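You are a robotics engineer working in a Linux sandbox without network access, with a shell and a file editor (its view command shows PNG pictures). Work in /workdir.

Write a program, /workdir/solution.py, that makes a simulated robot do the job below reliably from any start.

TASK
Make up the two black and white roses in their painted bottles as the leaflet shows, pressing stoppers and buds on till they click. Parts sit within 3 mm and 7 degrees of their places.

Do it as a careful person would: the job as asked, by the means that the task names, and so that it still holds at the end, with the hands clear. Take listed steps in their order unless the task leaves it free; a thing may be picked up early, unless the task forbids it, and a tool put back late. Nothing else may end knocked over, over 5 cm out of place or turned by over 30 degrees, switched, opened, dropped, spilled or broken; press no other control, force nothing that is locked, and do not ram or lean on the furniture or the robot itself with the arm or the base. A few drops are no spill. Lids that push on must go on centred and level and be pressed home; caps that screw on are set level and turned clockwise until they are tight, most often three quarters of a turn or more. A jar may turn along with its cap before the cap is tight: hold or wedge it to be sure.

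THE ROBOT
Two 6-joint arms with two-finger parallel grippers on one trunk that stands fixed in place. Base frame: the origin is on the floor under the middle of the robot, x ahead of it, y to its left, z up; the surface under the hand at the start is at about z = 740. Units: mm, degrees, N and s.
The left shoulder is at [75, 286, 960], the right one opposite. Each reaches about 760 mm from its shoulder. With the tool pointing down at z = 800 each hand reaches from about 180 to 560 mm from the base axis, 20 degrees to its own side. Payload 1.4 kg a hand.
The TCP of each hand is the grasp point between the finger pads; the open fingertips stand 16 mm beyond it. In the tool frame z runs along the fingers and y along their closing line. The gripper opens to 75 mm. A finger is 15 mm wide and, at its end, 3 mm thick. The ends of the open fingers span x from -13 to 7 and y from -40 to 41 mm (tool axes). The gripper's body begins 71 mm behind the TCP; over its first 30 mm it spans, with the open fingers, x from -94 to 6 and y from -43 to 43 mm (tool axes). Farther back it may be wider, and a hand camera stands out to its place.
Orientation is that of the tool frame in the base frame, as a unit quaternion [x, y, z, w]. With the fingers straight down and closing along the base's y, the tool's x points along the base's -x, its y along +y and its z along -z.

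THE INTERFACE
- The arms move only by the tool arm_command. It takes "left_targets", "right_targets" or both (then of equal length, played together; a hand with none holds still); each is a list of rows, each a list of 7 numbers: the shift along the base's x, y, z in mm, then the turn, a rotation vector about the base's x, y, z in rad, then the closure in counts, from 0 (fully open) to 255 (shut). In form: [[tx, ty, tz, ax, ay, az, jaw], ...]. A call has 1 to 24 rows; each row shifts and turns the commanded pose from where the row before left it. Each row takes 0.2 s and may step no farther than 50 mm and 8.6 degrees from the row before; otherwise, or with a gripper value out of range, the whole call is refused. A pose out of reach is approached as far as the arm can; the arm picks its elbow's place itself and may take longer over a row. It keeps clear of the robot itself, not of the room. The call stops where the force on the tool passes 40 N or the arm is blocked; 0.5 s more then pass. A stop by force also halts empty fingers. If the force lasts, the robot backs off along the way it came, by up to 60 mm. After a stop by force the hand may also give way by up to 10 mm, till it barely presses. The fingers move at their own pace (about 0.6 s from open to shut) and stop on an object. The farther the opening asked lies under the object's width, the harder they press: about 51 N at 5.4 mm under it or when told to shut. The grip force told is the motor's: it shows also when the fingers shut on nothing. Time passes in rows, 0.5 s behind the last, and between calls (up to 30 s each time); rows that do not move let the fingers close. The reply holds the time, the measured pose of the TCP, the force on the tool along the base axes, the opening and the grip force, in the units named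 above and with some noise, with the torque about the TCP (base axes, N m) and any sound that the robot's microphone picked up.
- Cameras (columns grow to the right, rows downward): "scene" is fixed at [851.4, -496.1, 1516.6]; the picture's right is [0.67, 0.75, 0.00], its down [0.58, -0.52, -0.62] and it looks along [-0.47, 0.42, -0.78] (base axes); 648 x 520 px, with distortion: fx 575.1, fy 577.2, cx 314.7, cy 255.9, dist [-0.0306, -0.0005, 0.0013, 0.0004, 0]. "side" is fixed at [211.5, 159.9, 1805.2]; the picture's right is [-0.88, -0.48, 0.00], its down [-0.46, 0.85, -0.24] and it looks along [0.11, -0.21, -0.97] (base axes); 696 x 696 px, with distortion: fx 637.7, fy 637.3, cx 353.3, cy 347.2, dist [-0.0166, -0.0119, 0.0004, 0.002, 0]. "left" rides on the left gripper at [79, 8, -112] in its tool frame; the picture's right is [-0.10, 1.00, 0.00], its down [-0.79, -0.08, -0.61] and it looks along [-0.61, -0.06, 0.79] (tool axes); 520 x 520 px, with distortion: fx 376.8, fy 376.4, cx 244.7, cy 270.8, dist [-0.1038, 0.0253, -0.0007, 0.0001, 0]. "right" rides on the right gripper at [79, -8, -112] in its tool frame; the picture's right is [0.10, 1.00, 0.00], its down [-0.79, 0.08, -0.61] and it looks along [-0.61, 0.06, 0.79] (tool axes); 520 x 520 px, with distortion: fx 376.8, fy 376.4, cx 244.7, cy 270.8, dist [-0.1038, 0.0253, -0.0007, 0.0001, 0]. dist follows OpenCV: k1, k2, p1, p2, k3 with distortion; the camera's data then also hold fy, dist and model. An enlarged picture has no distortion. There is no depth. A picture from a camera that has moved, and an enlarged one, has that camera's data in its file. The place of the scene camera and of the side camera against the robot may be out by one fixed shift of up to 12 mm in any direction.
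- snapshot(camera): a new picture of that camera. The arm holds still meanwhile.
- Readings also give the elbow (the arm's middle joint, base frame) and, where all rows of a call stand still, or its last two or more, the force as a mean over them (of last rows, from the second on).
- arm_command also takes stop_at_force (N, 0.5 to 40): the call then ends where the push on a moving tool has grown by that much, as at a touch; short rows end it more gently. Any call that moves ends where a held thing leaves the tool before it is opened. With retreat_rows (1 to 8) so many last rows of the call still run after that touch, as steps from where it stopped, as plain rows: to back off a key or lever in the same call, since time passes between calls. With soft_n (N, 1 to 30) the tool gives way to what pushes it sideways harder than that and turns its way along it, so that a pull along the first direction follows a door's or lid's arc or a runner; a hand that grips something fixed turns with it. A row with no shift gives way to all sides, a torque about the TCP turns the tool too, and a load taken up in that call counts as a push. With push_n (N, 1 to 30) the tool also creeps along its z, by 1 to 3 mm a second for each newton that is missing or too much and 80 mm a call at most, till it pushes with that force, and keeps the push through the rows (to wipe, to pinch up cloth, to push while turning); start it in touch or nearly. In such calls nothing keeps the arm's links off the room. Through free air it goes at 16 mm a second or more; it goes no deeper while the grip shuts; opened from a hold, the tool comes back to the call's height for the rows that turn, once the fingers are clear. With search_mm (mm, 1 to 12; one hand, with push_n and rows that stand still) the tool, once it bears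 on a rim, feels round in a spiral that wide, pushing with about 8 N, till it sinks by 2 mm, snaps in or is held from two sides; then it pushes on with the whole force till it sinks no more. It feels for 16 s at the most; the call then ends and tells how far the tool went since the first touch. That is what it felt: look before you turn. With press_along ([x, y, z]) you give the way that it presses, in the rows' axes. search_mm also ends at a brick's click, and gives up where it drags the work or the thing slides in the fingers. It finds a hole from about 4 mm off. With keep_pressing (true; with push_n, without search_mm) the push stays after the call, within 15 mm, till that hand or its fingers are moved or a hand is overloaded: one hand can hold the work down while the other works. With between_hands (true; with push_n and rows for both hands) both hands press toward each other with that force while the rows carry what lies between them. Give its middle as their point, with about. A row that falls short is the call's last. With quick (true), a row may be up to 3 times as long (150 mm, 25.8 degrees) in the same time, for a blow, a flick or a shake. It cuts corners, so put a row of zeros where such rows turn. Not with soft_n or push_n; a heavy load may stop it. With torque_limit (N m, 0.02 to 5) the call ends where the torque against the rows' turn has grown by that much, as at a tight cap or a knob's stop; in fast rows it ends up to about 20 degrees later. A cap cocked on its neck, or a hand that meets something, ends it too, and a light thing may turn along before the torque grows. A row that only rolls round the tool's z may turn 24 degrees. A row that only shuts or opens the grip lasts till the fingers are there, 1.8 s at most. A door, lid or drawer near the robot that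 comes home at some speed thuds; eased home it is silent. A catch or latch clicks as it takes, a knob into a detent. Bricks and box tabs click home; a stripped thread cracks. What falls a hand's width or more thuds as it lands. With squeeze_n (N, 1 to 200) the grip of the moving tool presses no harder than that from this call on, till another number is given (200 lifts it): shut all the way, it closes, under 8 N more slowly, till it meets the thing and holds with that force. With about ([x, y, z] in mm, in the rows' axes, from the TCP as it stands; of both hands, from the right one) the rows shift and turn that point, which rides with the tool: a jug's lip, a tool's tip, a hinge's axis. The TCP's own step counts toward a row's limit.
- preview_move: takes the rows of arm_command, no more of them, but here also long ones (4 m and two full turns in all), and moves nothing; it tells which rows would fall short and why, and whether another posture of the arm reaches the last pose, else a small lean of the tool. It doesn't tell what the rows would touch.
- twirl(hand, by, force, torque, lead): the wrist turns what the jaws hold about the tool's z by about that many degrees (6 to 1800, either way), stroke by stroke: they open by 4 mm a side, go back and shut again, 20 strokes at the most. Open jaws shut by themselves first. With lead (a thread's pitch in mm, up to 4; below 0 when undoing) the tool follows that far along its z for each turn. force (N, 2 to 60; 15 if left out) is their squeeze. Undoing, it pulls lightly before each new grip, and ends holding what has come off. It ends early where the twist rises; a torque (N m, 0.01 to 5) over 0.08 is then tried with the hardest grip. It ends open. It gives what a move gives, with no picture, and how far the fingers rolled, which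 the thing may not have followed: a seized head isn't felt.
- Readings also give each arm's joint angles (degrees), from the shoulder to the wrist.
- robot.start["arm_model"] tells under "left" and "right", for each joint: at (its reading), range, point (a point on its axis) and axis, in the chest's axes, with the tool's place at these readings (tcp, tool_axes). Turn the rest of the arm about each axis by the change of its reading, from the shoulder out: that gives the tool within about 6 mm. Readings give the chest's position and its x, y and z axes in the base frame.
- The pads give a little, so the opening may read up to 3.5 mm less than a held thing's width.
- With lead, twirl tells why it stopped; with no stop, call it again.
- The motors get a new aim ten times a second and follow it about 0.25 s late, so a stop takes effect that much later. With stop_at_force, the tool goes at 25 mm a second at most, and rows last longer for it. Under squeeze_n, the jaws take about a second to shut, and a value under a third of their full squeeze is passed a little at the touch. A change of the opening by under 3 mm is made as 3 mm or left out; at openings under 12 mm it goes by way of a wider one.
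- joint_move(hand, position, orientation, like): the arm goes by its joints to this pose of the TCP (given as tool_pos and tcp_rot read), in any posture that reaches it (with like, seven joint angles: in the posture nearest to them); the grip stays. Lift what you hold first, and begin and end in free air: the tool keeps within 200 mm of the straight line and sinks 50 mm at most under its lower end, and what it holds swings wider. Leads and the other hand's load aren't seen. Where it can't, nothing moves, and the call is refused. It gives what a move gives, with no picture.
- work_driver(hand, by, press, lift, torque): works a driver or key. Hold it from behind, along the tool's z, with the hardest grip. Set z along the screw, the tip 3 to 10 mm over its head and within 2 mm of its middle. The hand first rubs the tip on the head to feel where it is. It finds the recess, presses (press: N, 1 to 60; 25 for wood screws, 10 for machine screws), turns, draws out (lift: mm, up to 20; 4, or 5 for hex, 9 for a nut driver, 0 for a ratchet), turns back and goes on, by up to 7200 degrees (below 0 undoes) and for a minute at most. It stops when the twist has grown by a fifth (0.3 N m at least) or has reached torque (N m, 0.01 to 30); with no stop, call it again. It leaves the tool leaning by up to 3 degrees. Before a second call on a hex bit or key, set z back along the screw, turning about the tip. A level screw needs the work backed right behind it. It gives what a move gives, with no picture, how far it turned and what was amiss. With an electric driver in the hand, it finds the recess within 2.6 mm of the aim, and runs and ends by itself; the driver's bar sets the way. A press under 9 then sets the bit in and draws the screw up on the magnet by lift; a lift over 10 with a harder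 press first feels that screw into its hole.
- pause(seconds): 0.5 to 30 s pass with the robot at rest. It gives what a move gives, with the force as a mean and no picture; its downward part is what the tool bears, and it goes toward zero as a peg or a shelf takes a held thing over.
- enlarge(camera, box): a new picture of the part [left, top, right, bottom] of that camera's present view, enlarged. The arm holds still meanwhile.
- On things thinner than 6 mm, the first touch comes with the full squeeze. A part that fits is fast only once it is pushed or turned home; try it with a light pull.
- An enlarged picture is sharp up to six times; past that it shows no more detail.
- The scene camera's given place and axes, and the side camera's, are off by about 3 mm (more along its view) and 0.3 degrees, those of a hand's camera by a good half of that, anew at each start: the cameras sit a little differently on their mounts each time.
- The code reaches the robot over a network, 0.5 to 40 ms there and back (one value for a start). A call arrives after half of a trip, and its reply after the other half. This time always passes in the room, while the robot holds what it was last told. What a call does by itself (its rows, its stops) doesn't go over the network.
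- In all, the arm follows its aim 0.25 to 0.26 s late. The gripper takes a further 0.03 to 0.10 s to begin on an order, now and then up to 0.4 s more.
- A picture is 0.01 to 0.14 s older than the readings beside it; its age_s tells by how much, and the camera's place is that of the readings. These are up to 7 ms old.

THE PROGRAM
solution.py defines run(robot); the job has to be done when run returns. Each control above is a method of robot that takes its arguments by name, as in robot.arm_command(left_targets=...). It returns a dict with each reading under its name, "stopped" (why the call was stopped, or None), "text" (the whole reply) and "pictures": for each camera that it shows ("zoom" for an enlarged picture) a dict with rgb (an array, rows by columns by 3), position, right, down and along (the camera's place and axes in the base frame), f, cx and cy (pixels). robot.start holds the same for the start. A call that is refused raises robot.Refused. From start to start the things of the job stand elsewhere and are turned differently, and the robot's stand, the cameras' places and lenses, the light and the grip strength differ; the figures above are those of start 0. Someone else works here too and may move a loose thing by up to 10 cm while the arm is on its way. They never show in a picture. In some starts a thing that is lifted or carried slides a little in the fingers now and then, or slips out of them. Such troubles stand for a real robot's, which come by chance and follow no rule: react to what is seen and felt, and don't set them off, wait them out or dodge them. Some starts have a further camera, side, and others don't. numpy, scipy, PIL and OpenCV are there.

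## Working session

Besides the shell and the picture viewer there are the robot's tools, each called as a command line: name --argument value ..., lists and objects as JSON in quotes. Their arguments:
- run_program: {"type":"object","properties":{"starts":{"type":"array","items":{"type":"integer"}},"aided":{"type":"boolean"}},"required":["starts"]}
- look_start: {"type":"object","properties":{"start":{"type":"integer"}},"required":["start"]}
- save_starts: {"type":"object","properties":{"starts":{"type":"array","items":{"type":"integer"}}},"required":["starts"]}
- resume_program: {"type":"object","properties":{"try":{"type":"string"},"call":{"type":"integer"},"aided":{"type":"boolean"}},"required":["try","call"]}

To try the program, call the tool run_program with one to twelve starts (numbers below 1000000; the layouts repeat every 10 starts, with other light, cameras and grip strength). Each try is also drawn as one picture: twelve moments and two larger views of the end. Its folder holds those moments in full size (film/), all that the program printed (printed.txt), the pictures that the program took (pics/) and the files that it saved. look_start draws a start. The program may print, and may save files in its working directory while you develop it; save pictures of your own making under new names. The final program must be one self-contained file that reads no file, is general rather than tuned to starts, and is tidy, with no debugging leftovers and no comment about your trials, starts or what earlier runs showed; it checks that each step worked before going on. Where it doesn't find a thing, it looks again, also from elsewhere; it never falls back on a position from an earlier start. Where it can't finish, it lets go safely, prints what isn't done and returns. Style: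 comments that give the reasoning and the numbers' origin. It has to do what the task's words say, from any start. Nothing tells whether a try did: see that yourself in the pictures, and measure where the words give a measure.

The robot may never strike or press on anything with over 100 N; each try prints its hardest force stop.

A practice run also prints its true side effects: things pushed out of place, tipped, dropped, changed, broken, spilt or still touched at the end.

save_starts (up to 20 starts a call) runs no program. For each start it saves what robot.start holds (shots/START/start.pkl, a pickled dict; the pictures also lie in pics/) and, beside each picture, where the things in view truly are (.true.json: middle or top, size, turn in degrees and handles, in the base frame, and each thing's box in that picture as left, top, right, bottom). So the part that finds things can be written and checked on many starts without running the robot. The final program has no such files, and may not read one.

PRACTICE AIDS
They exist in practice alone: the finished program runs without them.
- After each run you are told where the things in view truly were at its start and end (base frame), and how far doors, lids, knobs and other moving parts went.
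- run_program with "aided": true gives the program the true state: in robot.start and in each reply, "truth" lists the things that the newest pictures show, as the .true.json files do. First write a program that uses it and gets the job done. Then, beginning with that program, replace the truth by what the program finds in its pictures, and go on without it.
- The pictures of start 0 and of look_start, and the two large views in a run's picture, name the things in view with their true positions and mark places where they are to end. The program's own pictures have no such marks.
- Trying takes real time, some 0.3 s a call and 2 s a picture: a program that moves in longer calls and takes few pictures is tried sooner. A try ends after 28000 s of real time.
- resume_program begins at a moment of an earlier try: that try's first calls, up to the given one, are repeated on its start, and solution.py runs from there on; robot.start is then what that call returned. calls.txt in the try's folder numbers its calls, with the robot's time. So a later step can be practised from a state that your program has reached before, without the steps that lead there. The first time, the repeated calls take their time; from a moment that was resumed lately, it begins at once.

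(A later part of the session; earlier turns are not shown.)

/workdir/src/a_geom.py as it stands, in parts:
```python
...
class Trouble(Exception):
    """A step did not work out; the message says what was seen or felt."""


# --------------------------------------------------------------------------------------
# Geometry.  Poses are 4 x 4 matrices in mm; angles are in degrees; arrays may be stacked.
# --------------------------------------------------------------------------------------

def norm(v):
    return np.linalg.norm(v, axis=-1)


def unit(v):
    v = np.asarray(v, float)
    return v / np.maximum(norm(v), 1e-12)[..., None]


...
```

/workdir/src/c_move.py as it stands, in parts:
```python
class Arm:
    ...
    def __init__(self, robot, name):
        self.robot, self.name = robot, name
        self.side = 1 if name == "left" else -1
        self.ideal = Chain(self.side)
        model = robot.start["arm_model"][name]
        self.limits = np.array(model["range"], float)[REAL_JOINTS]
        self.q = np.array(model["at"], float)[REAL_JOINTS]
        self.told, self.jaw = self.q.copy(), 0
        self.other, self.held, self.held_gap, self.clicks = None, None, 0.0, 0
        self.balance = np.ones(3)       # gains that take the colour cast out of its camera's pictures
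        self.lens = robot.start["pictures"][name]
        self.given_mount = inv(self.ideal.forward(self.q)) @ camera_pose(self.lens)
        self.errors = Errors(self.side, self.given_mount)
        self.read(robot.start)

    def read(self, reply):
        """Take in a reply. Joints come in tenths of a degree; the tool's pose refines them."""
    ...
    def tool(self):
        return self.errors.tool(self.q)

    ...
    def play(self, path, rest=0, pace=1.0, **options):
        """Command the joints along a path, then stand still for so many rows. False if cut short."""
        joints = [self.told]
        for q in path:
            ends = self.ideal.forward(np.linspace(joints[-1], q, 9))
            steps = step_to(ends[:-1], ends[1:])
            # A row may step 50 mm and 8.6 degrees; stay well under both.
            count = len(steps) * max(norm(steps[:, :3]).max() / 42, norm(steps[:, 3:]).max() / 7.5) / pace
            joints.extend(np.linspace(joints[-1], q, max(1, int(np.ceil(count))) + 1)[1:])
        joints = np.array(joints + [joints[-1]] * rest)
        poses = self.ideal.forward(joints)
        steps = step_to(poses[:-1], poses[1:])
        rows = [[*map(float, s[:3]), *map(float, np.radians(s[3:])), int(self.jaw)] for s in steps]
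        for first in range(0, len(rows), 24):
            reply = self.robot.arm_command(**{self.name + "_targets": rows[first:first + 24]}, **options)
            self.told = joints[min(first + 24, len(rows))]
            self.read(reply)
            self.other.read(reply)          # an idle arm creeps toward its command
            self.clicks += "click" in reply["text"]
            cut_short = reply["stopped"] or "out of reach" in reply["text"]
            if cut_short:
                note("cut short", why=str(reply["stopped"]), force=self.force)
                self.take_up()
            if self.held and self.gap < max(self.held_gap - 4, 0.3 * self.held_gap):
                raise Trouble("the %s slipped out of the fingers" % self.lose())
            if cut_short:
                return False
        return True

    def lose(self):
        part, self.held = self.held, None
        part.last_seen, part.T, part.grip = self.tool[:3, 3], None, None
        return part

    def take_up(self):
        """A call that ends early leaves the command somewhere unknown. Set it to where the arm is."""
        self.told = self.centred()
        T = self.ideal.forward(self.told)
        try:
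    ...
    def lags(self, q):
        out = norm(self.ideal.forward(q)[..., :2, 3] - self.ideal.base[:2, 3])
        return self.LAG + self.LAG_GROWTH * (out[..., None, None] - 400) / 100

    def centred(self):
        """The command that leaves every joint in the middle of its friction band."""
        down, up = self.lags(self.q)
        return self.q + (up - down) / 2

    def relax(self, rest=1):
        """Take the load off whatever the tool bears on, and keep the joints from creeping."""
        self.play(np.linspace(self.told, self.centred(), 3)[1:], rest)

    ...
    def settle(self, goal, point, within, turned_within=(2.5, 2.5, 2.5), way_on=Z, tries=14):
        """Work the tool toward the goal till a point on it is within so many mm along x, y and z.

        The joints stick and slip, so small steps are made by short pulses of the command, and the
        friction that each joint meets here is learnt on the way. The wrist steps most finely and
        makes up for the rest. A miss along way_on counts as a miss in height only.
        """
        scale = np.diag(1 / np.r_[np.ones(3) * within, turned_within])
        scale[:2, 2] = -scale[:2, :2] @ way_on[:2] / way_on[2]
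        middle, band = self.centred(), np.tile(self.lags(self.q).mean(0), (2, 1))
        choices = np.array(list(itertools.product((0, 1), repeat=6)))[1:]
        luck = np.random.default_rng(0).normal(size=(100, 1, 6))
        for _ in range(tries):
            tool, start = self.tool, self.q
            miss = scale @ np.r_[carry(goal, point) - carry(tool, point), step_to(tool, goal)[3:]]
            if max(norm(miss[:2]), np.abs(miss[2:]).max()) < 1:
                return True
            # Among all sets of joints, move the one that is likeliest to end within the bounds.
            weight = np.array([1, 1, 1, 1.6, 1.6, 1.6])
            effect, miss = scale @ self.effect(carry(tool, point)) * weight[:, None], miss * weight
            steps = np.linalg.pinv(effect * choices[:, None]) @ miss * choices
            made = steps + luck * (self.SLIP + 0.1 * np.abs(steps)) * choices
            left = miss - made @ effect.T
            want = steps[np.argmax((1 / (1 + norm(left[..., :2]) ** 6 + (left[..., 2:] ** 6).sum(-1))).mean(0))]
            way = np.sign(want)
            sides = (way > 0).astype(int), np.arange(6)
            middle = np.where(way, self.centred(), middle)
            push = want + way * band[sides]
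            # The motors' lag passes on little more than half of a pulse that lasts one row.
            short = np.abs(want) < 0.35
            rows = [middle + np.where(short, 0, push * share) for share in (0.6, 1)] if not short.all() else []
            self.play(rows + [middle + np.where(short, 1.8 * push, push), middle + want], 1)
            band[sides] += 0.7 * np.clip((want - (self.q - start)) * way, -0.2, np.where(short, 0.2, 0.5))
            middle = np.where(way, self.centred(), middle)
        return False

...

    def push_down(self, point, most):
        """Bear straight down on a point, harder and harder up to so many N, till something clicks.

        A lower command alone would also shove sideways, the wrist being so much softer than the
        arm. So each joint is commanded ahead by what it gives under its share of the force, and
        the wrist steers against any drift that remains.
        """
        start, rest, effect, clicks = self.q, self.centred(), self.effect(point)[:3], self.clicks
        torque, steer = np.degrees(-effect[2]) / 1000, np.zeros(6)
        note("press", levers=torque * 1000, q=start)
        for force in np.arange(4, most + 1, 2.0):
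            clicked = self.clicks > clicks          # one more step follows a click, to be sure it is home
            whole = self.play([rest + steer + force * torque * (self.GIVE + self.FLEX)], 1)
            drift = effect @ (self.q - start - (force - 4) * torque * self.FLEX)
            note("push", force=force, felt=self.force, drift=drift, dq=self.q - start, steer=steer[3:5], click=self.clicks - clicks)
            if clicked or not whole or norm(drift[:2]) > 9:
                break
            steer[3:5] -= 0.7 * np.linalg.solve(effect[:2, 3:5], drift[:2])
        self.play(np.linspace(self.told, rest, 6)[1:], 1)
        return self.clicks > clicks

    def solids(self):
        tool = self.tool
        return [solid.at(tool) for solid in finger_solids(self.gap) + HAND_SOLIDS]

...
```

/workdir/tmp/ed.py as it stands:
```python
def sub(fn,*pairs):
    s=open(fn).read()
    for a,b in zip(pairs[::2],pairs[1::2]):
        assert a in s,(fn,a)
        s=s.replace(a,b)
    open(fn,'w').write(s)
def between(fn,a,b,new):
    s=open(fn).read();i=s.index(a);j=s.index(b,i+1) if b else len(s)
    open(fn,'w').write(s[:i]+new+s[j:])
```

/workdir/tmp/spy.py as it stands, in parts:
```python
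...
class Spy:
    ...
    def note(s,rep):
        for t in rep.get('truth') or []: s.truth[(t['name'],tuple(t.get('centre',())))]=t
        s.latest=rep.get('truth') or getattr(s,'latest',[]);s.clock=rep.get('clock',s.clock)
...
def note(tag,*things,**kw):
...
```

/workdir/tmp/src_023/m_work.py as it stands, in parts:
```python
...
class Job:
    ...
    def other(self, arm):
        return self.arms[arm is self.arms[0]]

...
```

View /workdir/tmp/a.png

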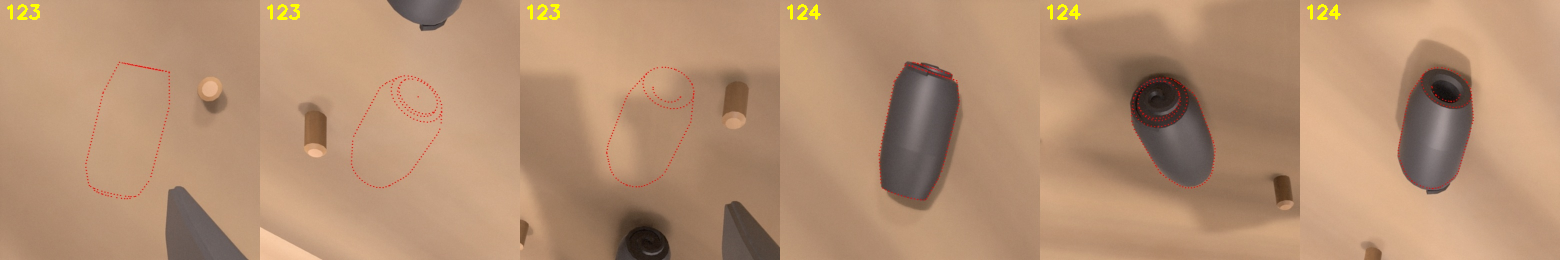

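```bash
cd /workdir && cp -r src tmp/src_025
cat > tmp/t.py <<'E'
exec(open('/workdir/tmp/ed.py').read())
sub('src/a_geom.py','''    """A step did not work out; the message says what was seen or felt."""
''','''    """A step did not work out; the message says what was seen or felt."""


class Click(Exception):
    """The part in the hand has been heard to snap home; whatever move is under way ends."""
''')
f='src/c_move.py'
sub(f,'''self.other, self.held, self.held_gap, self.clicks = None, None, 0.0, 0
''','''self.other, self.held, self.held_gap = None, None, 0.0
        self.calls = 0                  # since its command was last set outright
''',
'''            self.clicks += "click" in reply["text"]
            cut_short = reply["stopped"] or "out of reach" in reply["text"]
            if cut_short:
                note("cut short", why=str(reply["stopped"]), force=self.force)
                self.take_up()
            if self.held and self.gap < max(self.held_gap - 4, 0.3 * self.held_gap):
                raise Trouble("the %s slipped out of the fingers" % self.lose())
            if cut_short:
                return False
        return True

    def lose(self):
        part, self.held = self.held, None
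        part.last_seen, part.T, part.grip = self.tool[:3, 3], None, None
        return part

    def take_up(self):
        """A call that ends early leaves the command somewhere unknown. Set it to where the arm is."""
        self.told = self.centred()
''','''            self.calls += 1
            cut_short = reply["stopped"] or "out of reach" in reply["text"]
            if cut_short:
                note("cut short", why=str(reply["stopped"]), force=self.force)
                self.take_up()
                self.other.take_up()
            if self.held:
                self.mind_load(reply["text"])
            if cut_short:
                return False
        return True

    def mind_load(self, text):
        part = self.held
        if self.gap < max(0.2 * self.held_gap, 1.5):
            self.held, part.last_seen, part.T, part.grip = None, self.tool[:3, 3], None, None
            raise Trouble("the %s slipped out of the fingers" % part)
        if self.gap < 0.75 * self.held_gap - 1:
            self.held_gap = self.gap
            raise Trouble("the %s slid in the fingers to where it is thinner" % part)
        if part.pressing and any(sound in text.partition("heard")[2] for sound in ("snap", "click")):
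            raise Click

    def take_up(self):
        """Set the command outright to where the arm is. A call that ends early leaves that of both
        arms somewhere unknown, and over many small steps it strays by some thousandths of a degree each."""
        self.told, self.calls = self.centred(), 0
''',
'''        """Take the load off whatever the tool bears on, and keep the joints from creeping."""
''','''        """Take the load off whatever the tool bears on, and keep the joints from creeping."""
''',
'''        middle, band = self.centred(), np.tile(self.lags(self.q).mean(0), (2, 1))
''','''        if self.calls > 60:
            self.take_up()
        middle, usual = self.centred(), self.lags(self.q).mean(0)
        band = np.tile(usual, (2, 1))
''',
'''            middle = np.where(way, self.centred(), middle)
        return False
''','''            band = np.clip(band, 0.6 * usual, 1.6 * usual)
            middle = np.where((way != 0) | (np.abs(self.centred() - middle) > 0.6 * usual), self.centred(), middle)
        return False
''')
between(f,'    def push_down(self','    def solids(self)','''    def push_down(self, point, most):
        """Bear straight down on a point, harder and harder up to so many N, and ease off again.

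        A lower command alone would also shove sideways, the wrist being so much softer than the
        arm. So each joint is commanded ahead by what it gives under its share of the force, and
        the wrist steers against any drift that remains.
        """
        start, rest, effect = self.q, self.centred(), self.effect(point)[:3]
        torque, steer = np.degrees(-effect[2]) / 1000, np.zeros(6)
        flexed = effect @ (torque * self.FLEX)          # how the tool seems to move with each newton
        note("press", levers=torque * 1000, q=start)
        for force in np.arange(4, most + 1, 2.0):
            whole = self.play([rest + steer + force * torque * (self.GIVE + self.FLEX)], 1)
            moved = effect @ (self.q - start)
            drift = (moved - np.clip(moved[2] / flexed[2], 0, force - 4) * flexed)[:2]
            note("push", force=force, felt=self.force, moved=moved, drift=drift, steer=steer[3:5])
            if not whole or norm(drift) > 8:
                break
            steer[3:5] -= 0.7 * np.linalg.solve(effect[:2, 3:5], drift - unit(drift) * min(norm(drift), 1.0))
        self.play(np.linspace(self.told, rest, 6)[1:], 1)

''')
E
python tmp/t.py && sed -n 1,100p src/d_solid.py
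```

```text
# --------------------------------------------------------------------------------------
# Solids, for keeping clear of things and for knowing what hides what.
# --------------------------------------------------------------------------------------

class Solid:
    """A convex solid, held as its corners and its bounding planes."""

    def __init__(self, corners, planes=None):
        self.corners = np.asarray(corners, float)
        if planes is None:
            planes = ConvexHull(self.corners).equations
            planes = planes[np.unique(planes.round(3), axis=0, return_index=True)[1]]
        self.planes = planes
        self.low, self.high = self.corners.min(0), self.corners.max(0)

    def at(self, T):
        return Solid(carry(T, self.corners), self.planes @ inv(T))

    def distance(self, points):
        """Signed distance; beside an edge it is on the short side, which is the safe one."""
        return (points @ self.planes[:, :3].T + self.planes[:, 3]).max(-1)

    def hides(self, eye, points, margin=0.0):
        """Which lines of sight pass through the solid, grown by the margin."""
        start = self.planes[:, :3] @ eye + self.planes[:, 3] - margin
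        slope = (points - eye) @ self.planes[:, :3].T
        cut = -start / np.where(np.abs(slope) < 1e-9, 1e-9, slope)
        enter = np.where(slope < -1e-9, cut, 0).max(-1)
        leave = np.where(slope >= -1e-9, cut, 1).min(-1)
        return np.maximum(enter, 0) < np.minimum(leave, 1)


def box(xs, ys, zs):
    return Solid(list(itertools.product(xs, ys, zs)))


def ring(radius, z, count=12, centre=(0, 0)):
    around = np.linspace(0, 2 * np.pi, count, endpoint=False)
    return np.c_[centre[0] + radius * np.cos(around), centre[1] + radius * np.sin(around), np.full(count, z)]


def turned(profile, centre=(0, 0), count=12):
    """The convex solid of revolution round z through the (radius, z) pairs."""
    return Solid(np.vstack([ring(r, z, count, centre) for r, z in profile]))


def clearance(solids, points, radii, far=30.0):
    """The least gap (up to far) between any solid and spheres; points: (..., spheres, 3)."""
    flat = points.reshape(-1, 3)
    reach = np.broadcast_to(radii, points.shape[:-1]).ravel()
    gap = np.full(len(flat), far, float)
    if len(flat):
        x, y, z = np.ascontiguousarray(flat.T)
        pad = far + np.max(radii)
        low, high = flat.min(0) - pad, flat.max(0) + pad
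        for solid in solids:
            if (solid.low > high).any() or (solid.high < low).any():
                continue
            a, b = solid.low - pad, solid.high + pad
            near = np.flatnonzero((z < b[2]) & (z > a[2]) & (y > a[1]) & (y < b[1]) & (x > a[0]) & (x < b[0]))
            gap[near] = np.minimum(gap[near], solid.distance(flat[near]) - reach[near])
    return gap.reshape(points.shape[:-1]).min(-1)


# The gripper in its tool frame, measured in the other hand's pictures. A finger is a
# triangle with a straight edge on the camera's side, and it thickens toward its root.
TIP = 16.0
FINGER_DEPTH = [0, 32, 57, 75, 84]                  # from the tip
FINGER_THICK = [2.2, 7.4, 17, 24, 24]
FINGER_BACK = [-5.5, -35, -60, -94, -94]            # x of the slanted edge
FINGER_FRONT = 6.0


def finger_solids(gap):
    out = []
    for side in (1, -1):
        cuts = [[(x, side * (gap / 2 + y), TIP - d) for x in (back, FINGER_FRONT) for y in (0, thick)]
                for d, thick, back in zip(FINGER_DEPTH, FINGER_THICK, FINGER_BACK)]
        out += [Solid(cuts[0] + cuts[1]), Solid(cuts[1] + cuts[2]), Solid(cuts[2] + cuts[3] + cuts[4])]
    return out


HAND_SOLIDS = [box((-96, 8), (-45, 45), (-97, -66)), turned([(32, -95), (32, -215)], (-44, 0))]


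def hand_spheres(gap, side):
    """Spheres (x, y, z, radius) that fill the fingers, the gripper's body and its camera."""
    out = []
    for depth in (1.2, 4, 8, 13, 19, 26, 34, 43, 53, 64, 75):
        r = np.interp(depth, FINGER_DEPTH, FINGER_THICK) / 2 + 0.02 * depth
        back = np.interp(depth, FINGER_DEPTH, FINGER_BACK)
        for x in np.linspace(back + 0.8 * r, FINGER_FRONT - 0.8 * r, 3 if depth < 10 else 5):
            out += [(x, s * (gap / 2 + r), TIP - depth, r) for s in (1, -1)]
    out += [(x, y, -82, 19) for x in (-81, -56, -32, -7) for y in (-30, 0, 30)]
    out += [(-44, 0, z, 34) for z in (-110, -140, -170)] + [(-82, 0, -105, 18)]
    out += [(x, 4 * side, -128, 14) for x in (5, 30, 55)] + [(88, 8 * side, -123, 30)]
    return np.array(out, float)
```

```bash
cd /workdir; wc -l src/*.py; cat src/a_geom.py src/b_arm.py
```

```text
   204 src/a_geom.py
   108 src/b_arm.py
   254 src/c_move.py
   113 src/d_solid.py
   104 src/e_plan.py
   143 src/f_calib.py
   211 src/g_fit.py
   166 src/h_kit.py
    51 src/i_survey.py
    65 src/j_bench.py
   207 src/k_find.py
    37 src/kin0.py
   168 src/l_grip.py
   463 src/m_work.py
  2294 total
"""Make up the pair of bottle roses as the leaflet shows."""
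import itertools
from functools import cached_property

import cv2
import numpy as np
from scipy import ndimage
from scipy.linalg import block_diag
from scipy.spatial import ConvexHull
from scipy.spatial.transform import Rotation

X, Y, Z = np.eye(3)


class Trouble(Exception):
    """A step did not work out; the message says what was seen or felt."""


class Click(Exception):
    """The part in the hand has been heard to snap home; whatever move is under way ends."""


# --------------------------------------------------------------------------------------
# Geometry.  Poses are 4 x 4 matrices in mm; angles are in degrees; arrays may be stacked.
# --------------------------------------------------------------------------------------

def norm(v):
    return np.linalg.norm(v, axis=-1)


def unit(v):
    v = np.asarray(v, float)
    return v / np.maximum(norm(v), 1e-12)[..., None]


def turn(rotvec):
    """Rotation matrices for rotation vectors given in degrees."""
    v = np.radians(np.asarray(rotvec, float))
    return Rotation.from_rotvec(v.reshape(-1, 3)).as_matrix().reshape(v.shape + (3,))


def about(axis, angle):
    return turn(np.asarray(angle, float)[..., None] * axis)


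def turn_of(R):
    """Rotation vectors in degrees for rotation matrices."""
    return np.degrees(Rotation.from_matrix(R.reshape(-1, 3, 3)).as_rotvec()).reshape(R.shape[:-1])


def angle(a, b):
    return np.degrees(np.arccos(np.clip((unit(a) * unit(b)).sum(-1), -1, 1)))


def pose(R=np.eye(3), p=(0, 0, 0)):
    R, p = np.asarray(R, float), np.asarray(p, float)
    T = np.zeros(np.broadcast_shapes(R.shape[:-2], p.shape[:-1]) + (4, 4))
    T[..., :3, :3], T[..., :3, 3], T[..., 3, 3] = R, p, 1
    return T


def inv(T):
    R = np.swapaxes(T[..., :3, :3], -1, -2)
    return pose(R, -(R @ T[..., :3, 3:])[..., 0])


def carry(T, points):
    """Points (n x 3, or one) taken through one pose or a stack of them."""
    points = np.asarray(points, float)
    if points.ndim == 1:
        return T[..., :3, :3] @ points + T[..., :3, 3]
    return points @ np.swapaxes(T[..., :3, :3], -1, -2) + T[..., None, :3, 3]


def nudged(T, step):
    """T shifted by step[:3] and turned about its own origin by step[3:], along world axes."""
    step = np.asarray(step, float)
    return pose(turn(step[..., 3:]) @ T[..., :3, :3], T[..., :3, 3] + step[..., :3])


def shifted(T, shift):
    return pose(T[..., :3, :3], T[..., :3, 3] + shift)


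def step_to(A, B):
    """The step for which nudged(A, step) is B."""
    R = B[..., :3, :3] @ np.swapaxes(A[..., :3, :3], -1, -2)
    return np.concatenate([B[..., :3, 3] - A[..., :3, 3], turn_of(R)], -1)


def swing(a, b):
    """The shortest rotation that takes direction a to direction b."""
    axis = np.cross(a, b)
    axis = np.where(norm(axis)[..., None] < 1e-9, np.cross(a, X + 0.37 * Y), axis)
    return turn(unit(axis) * angle(a, b)[..., None])


def grid(*axes):
    """All combinations of the given values, one flat array for each axis."""
    return [g.ravel() for g in np.meshgrid(*axes, indexing="ij")]


# Hues as log(red / green) and log(blue / green), measured in balanced pictures. Light and shade
# hardly change them. Black and white are both grey, and differ in brightness.
HUES = [("grey", 0.0, 0.0), ("grey", 0.05, -0.06), ("pink", 0.23, 0.14), ("blue", -0.18, 0.08),
        ("green", -0.38, -0.42), ("green", -0.28, -0.5), ("green", -0.23, -0.27), ("green", -0.18, -0.55),
        ("yellow", 0.04, -0.36), ("wood", 0.2, -0.27), ("wood", 0.3, -0.42), ("wood", 0.13, -0.22),
        ("mat", -0.41, -0.14), ("mat", -0.2, -0.09)]
GRIPPER_GREY = np.array([58.7, 57.0, 55.0])         # its colour when the marble is a neutral 210


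class View:
    """A picture without distortion, together with the pose of its camera."""

    def __init__(self, picture, T, arm):
        self.K = np.array([[picture["f"], 0, picture["cx"]],
                           [0, picture.get("fy", picture["f"]), picture["cy"]], [0, 0, 1.0]])
        self.rgb = np.ascontiguousarray(picture["rgb"], np.uint8)
        if "dist" in picture:
            self.rgb = cv2.undistort(self.rgb, self.K, np.asarray(picture["dist"], float))
        self.T, self.f = T, self.K[0, 0]
        self.size = np.array(self.rgb.shape[1::-1])
        self.arm, self.q = arm, arm.q
        self.screens = arm.solids()     # bodies of the robot that stand in this view
        self.doubt = 0.8                # mm that it may be off sideways, as calibration leaves it

    @property
    def eye(self):
        return self.T[:3, 3]

    def project(self, points):
        """Pixels and depths of world points."""
        p = (points - self.eye) @ self.T[:3, :3] @ self.K.T
        return p[..., :2] / np.maximum(p[..., 2:], 1.0), p[..., 2]

    def rays(self, pixels):
        ones = np.ones(np.shape(pixels)[:-1] + (1,))
        return np.concatenate([pixels, ones], -1) @ np.linalg.inv(self.K).T @ self.T[:3, :3].T

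    def on_plane(self, pixels, z):
        rays = self.rays(pixels)
        return self.eye + rays * (z - self.eye[2]) / np.minimum(rays[..., 2:], -1e-6)

    def inside(self, pixels, margin=2):
        return ((pixels >= margin) & (pixels < self.size - 1 - margin)).all(-1)

    def cover(self, solids):
        """A mask of the pixels that the solids cover."""
        mask = np.zeros(self.rgb.shape[:2], np.uint8)
        for solid in solids:
            pixels, depth = self.project(solid.corners)
            if (depth > 5).sum() >= 3:
                outline = cv2.convexHull(np.clip(pixels[depth > 5], -1e4, 1e4).astype(np.float32))
                cv2.fillConvexPoly(mask, outline.round().astype(np.int32), 1)
        return mask

    @cached_property
    def clear(self):
        """A mask of the pixels that are well clear of the robot."""
        grow = 2 * int(self.f / 60) + 1
        return 1 - cv2.dilate(self.cover(self.screens), np.ones((grow, grow), np.uint8))

    @cached_property
    def shades(self):
        """For each pixel the nearest of the HUES, and its brightness."""
        rgb = cv2.GaussianBlur(self.rgb.astype(np.float32), (0, 0), 0.8) * self.arm.balance.astype(np.float32)
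        red, green, blue = cv2.split(np.log(rgb + 8))
        hue = np.argmin([(red - green - a) ** 2 + (blue - green - b) ** 2 for _, a, b in HUES], 0)
        light = rgb.max(2)
        # Black takes on the tint of the wood beside it, but no shadow makes the wood that dark.
        return np.where((light < 42) & (red > green), 0, hue).astype(np.uint8), light.astype(np.uint8)

    def mask(self, colour, leeway=0):
        """The pixels of that colour. Leeway lets black and white overlap, for unusual exposures,
        and takes in the yellow that a thin leaf gives when it is blurred with the wood."""
        hue, light = self.shades
        if colour in ("black", "white"):
            return self.mask("grey") & (light < 80 + leeway if colour == "black" else light >= 80 - leeway)
        names = ("green", "yellow") if colour == "green" and leeway else (colour,)
        return np.array([name in names for name, _, _ in HUES])[hue]

    @cached_property
    def slopes(self):
        """Squared slopes of the log colours (xx, xy, yy), so that edges on black count like others."""
        level = cv2.GaussianBlur(np.log(self.rgb.astype(np.float32) + 18), (0, 0), 0.9)
        dy, dx = np.gradient(level, axis=(0, 1))
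        slopes = np.dstack([(dx * dx).sum(2), (dx * dy).sum(2), (dy * dy).sum(2)])
        grain = np.sqrt(np.median(slopes[..., 0] + slopes[..., 2]))
        return slopes / np.float32(max(0.025, 3 * grain) ** 2)


def camera_pose(picture):
    axes = np.array([picture["right"], picture["down"], picture["along"]]).T
    return pose(Rotation.from_matrix(axes).as_matrix(), picture["position"])


def sample(image, pixels):
    """Bilinear samples of an image at an array of pixels."""
    flat = np.asarray(pixels, np.float32).reshape(-1, 2)
    padded = np.concatenate([flat, np.zeros((-len(flat) % 256 or 256, 2), np.float32)])
    out = cv2.remap(image, padded.reshape(-1, 256, 2), None, cv2.INTER_LINEAR,
                    borderMode=cv2.BORDER_REPLICATE)
    return out.reshape((-1,) + image.shape[2:])[:len(flat)].reshape(pixels.shape[:-1] + image.shape[2:])


# --------------------------------------------------------------------------------------
# The arms.  Joint vectors hold the six real joints as they are read: base, shoulder,
# elbow, wrist pitch, wrist swing, roll.
# --------------------------------------------------------------------------------------

OPEN = 75.0                                 # the widest opening of the fingers
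REAL_JOINTS = [0, 1, 3, 4, 5, 6]            # the third of the seven that are told is rigid
FLIP = np.diag([-1.0, 1.0, -1.0])           # the tool's axes when it points straight down


class Chain:
    """Forward and inverse kinematics of one arm. The lengths are those of arm_model."""

    LINKS = np.array([264.0, 252.24, 74.0])     # upper arm, forearm, wrist
    KINK = 13.76                                # the forearm's chord rises 60 mm in 245 mm
    SHOULDER = 20.0                             # ahead of the base joint's axis
    TCP = np.array([-44.0, 0.0, -166.3])        # from where swing and roll axes cross

    def __init__(self, side, base=np.zeros(6), links=np.zeros(3)):
        self.side = side
        self.base = self.home = nudged(pose(p=[60, 300 * side, 960]), base)
        self.links = self.LINKS + links

    def frames(self, q):
        """The tool's pose, and for each joint a point on its axis and that axis."""
        q = np.moveaxis(np.asarray(q, float), -1, 0)
        yaw = self.base[:3, :3] @ about(Z, -self.side * q[0])
        shoulder = self.base[:3, 3] + self.SHOULDER * yaw[..., 0]
        elbow = shoulder + self.links[0] * (yaw @ about(Y, q[1]))[..., 2]
        wrist = elbow + self.links[1] * (yaw @ about(Y, q[1] + q[2] - 90 - self.KINK))[..., 0]
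        pitch = yaw @ about(Y, q[1] + q[2] + q[3] - 180)
        cross = wrist - self.links[2] * pitch[..., 2]
        R = pitch @ about(X, self.side * (q[4] - 90)) @ about(Z, self.side * q[5])
        points = [self.base[:3, 3] + 0 * shoulder, shoulder, elbow, wrist, cross, cross]
        axes = [-self.side * yaw[..., 2], yaw[..., 1], yaw[..., 1], yaw[..., 1],
                self.side * pitch[..., 0], self.side * R[..., 2]]
        return pose(R @ FLIP, cross + R @ self.TCP), np.stack(points, -2), np.stack(axes, -2)

    def forward(self, q):
        return self.frames(q)[0]

    def jacobian(self, q, point=None):
        """Shift of a point on the tool (the TCP if none) and turn, per degree of each joint."""
        T, points, axes = self.frames(q)
        point = T[:3, 3] if point is None else point
        return np.vstack([np.radians(np.cross(axes, point - points)).T, axes.T])

    def inverse(self, T):
        """Joints for tool poses, elbow up; NaN where the pose is too far away."""
        T = inv(self.base) @ T
        R = T[..., :3, :3] @ FLIP
        cross = T[..., :3, 3] - R @ self.TCP
        yaw = np.degrees(np.arctan2(cross[..., 1], cross[..., 0]))
        M = about(Z, -yaw) @ R
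        pitch = np.arctan2(M[..., 0, 2], M[..., 2, 2])
        upper, fore, wrist = self.links
        out = norm(cross[..., :2]) - self.SHOULDER + wrist * np.sin(pitch)
        up = cross[..., 2] + wrist * np.cos(pitch)
        with np.errstate(invalid="ignore"):
            bend = np.arccos((out ** 2 + up ** 2 - upper ** 2 - fore ** 2) / (2 * upper * fore))
        lean = np.degrees(np.arctan2(out, up) - np.arctan2(fore * np.sin(bend), upper + fore * np.cos(bend)))
        elbow = np.degrees(bend) + self.KINK
        return np.stack([-self.side * yaw, lean, elbow, np.degrees(pitch) + 180 - lean - elbow,
                         90 - self.side * np.degrees(np.arcsin(np.clip(M[..., 1, 2], -1, 1))),
                         self.side * np.degrees(np.arctan2(M[..., 1, 0], M[..., 1, 1]))], -1)


class Errors:
    """How the true arm differs from what its motors read. Each entry: usual value, spread."""

    PRIOR = {
        "zero": ([0] * 6, [1, 1, 1.5, 3, 3, 3]),                      # joint zeros, degrees
        "base": ([0] * 6, [7, 7, 4, 0.4, 0.6, 0.4]),                  # mm and degrees
        "links": ([0] * 3, [1.5] * 3),                                # mm
        "mount": ([0] * 6, [2, 2, 2, 0.25, 0.25, 0.25]),              # the camera on the hand
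        "sag": ([0, 0.11, -0.15, 0.8, 0.9, 0], [1e-3, 0.06, 0.08, 0.25, 0.5, 1e-3]),  # degrees per N m
        "gain": ([0, -0.55, 0, 0, 0, 0], [0.15, 0.3, 0.25, 0.3, 0.2, 0.05]),       # degrees per radian
    }
    MEAN, SPREAD = (np.concatenate(column).astype(float) for column in zip(*PRIOR.values()))
    MIDDLE = np.array([25, 20, 90, 60, 90, 0])
    MASSES = [1.5, 1.0, 0.45, 0.4, 0.8]         # kg, estimates for the links from the upper arm out

    def __init__(self, side, mount, values=MEAN):
        ends = np.cumsum([len(mean) for mean, _ in self.PRIOR.values()])
        self.zero, base, links, shift, self.sag, self.gain = np.split(values, ends[:-1])
        self.values, self.chain, self.mount = values, Chain(side, base, links), nudged(mount, shift)

    def bend(self, q):
        """True minus read joint angles."""
        T, points, axes = self.chain.frames(q)
        middles = [(points[..., i, :] + points[..., i + 1, :]) / 2 for i in (1, 2, 3, 4)]
        middles.append(carry(T, [-35, 0, -100]))
        torque = np.zeros(np.shape(q))
        for i, (middle, mass) in enumerate(zip(middles, self.MASSES)):
            lever = (middle[..., None, :] - points[..., :i + 2, :]) / 1000
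            torque[..., :i + 2] += (np.cross(lever, -9.81 * mass * Z) * axes[..., :i + 2, :]).sum(-1)
        return self.zero + self.sag * torque + self.gain * np.radians(q - self.MIDDLE)

    def tool(self, q):
        return self.chain.forward(q + self.bend(q))

    def joints(self, T):
        """The readings at which the tool truly has the pose T."""
        true = self.chain.inverse(T)
        safe = np.nan_to_num(true)
        return true - self.bend(safe - self.bend(safe))
```

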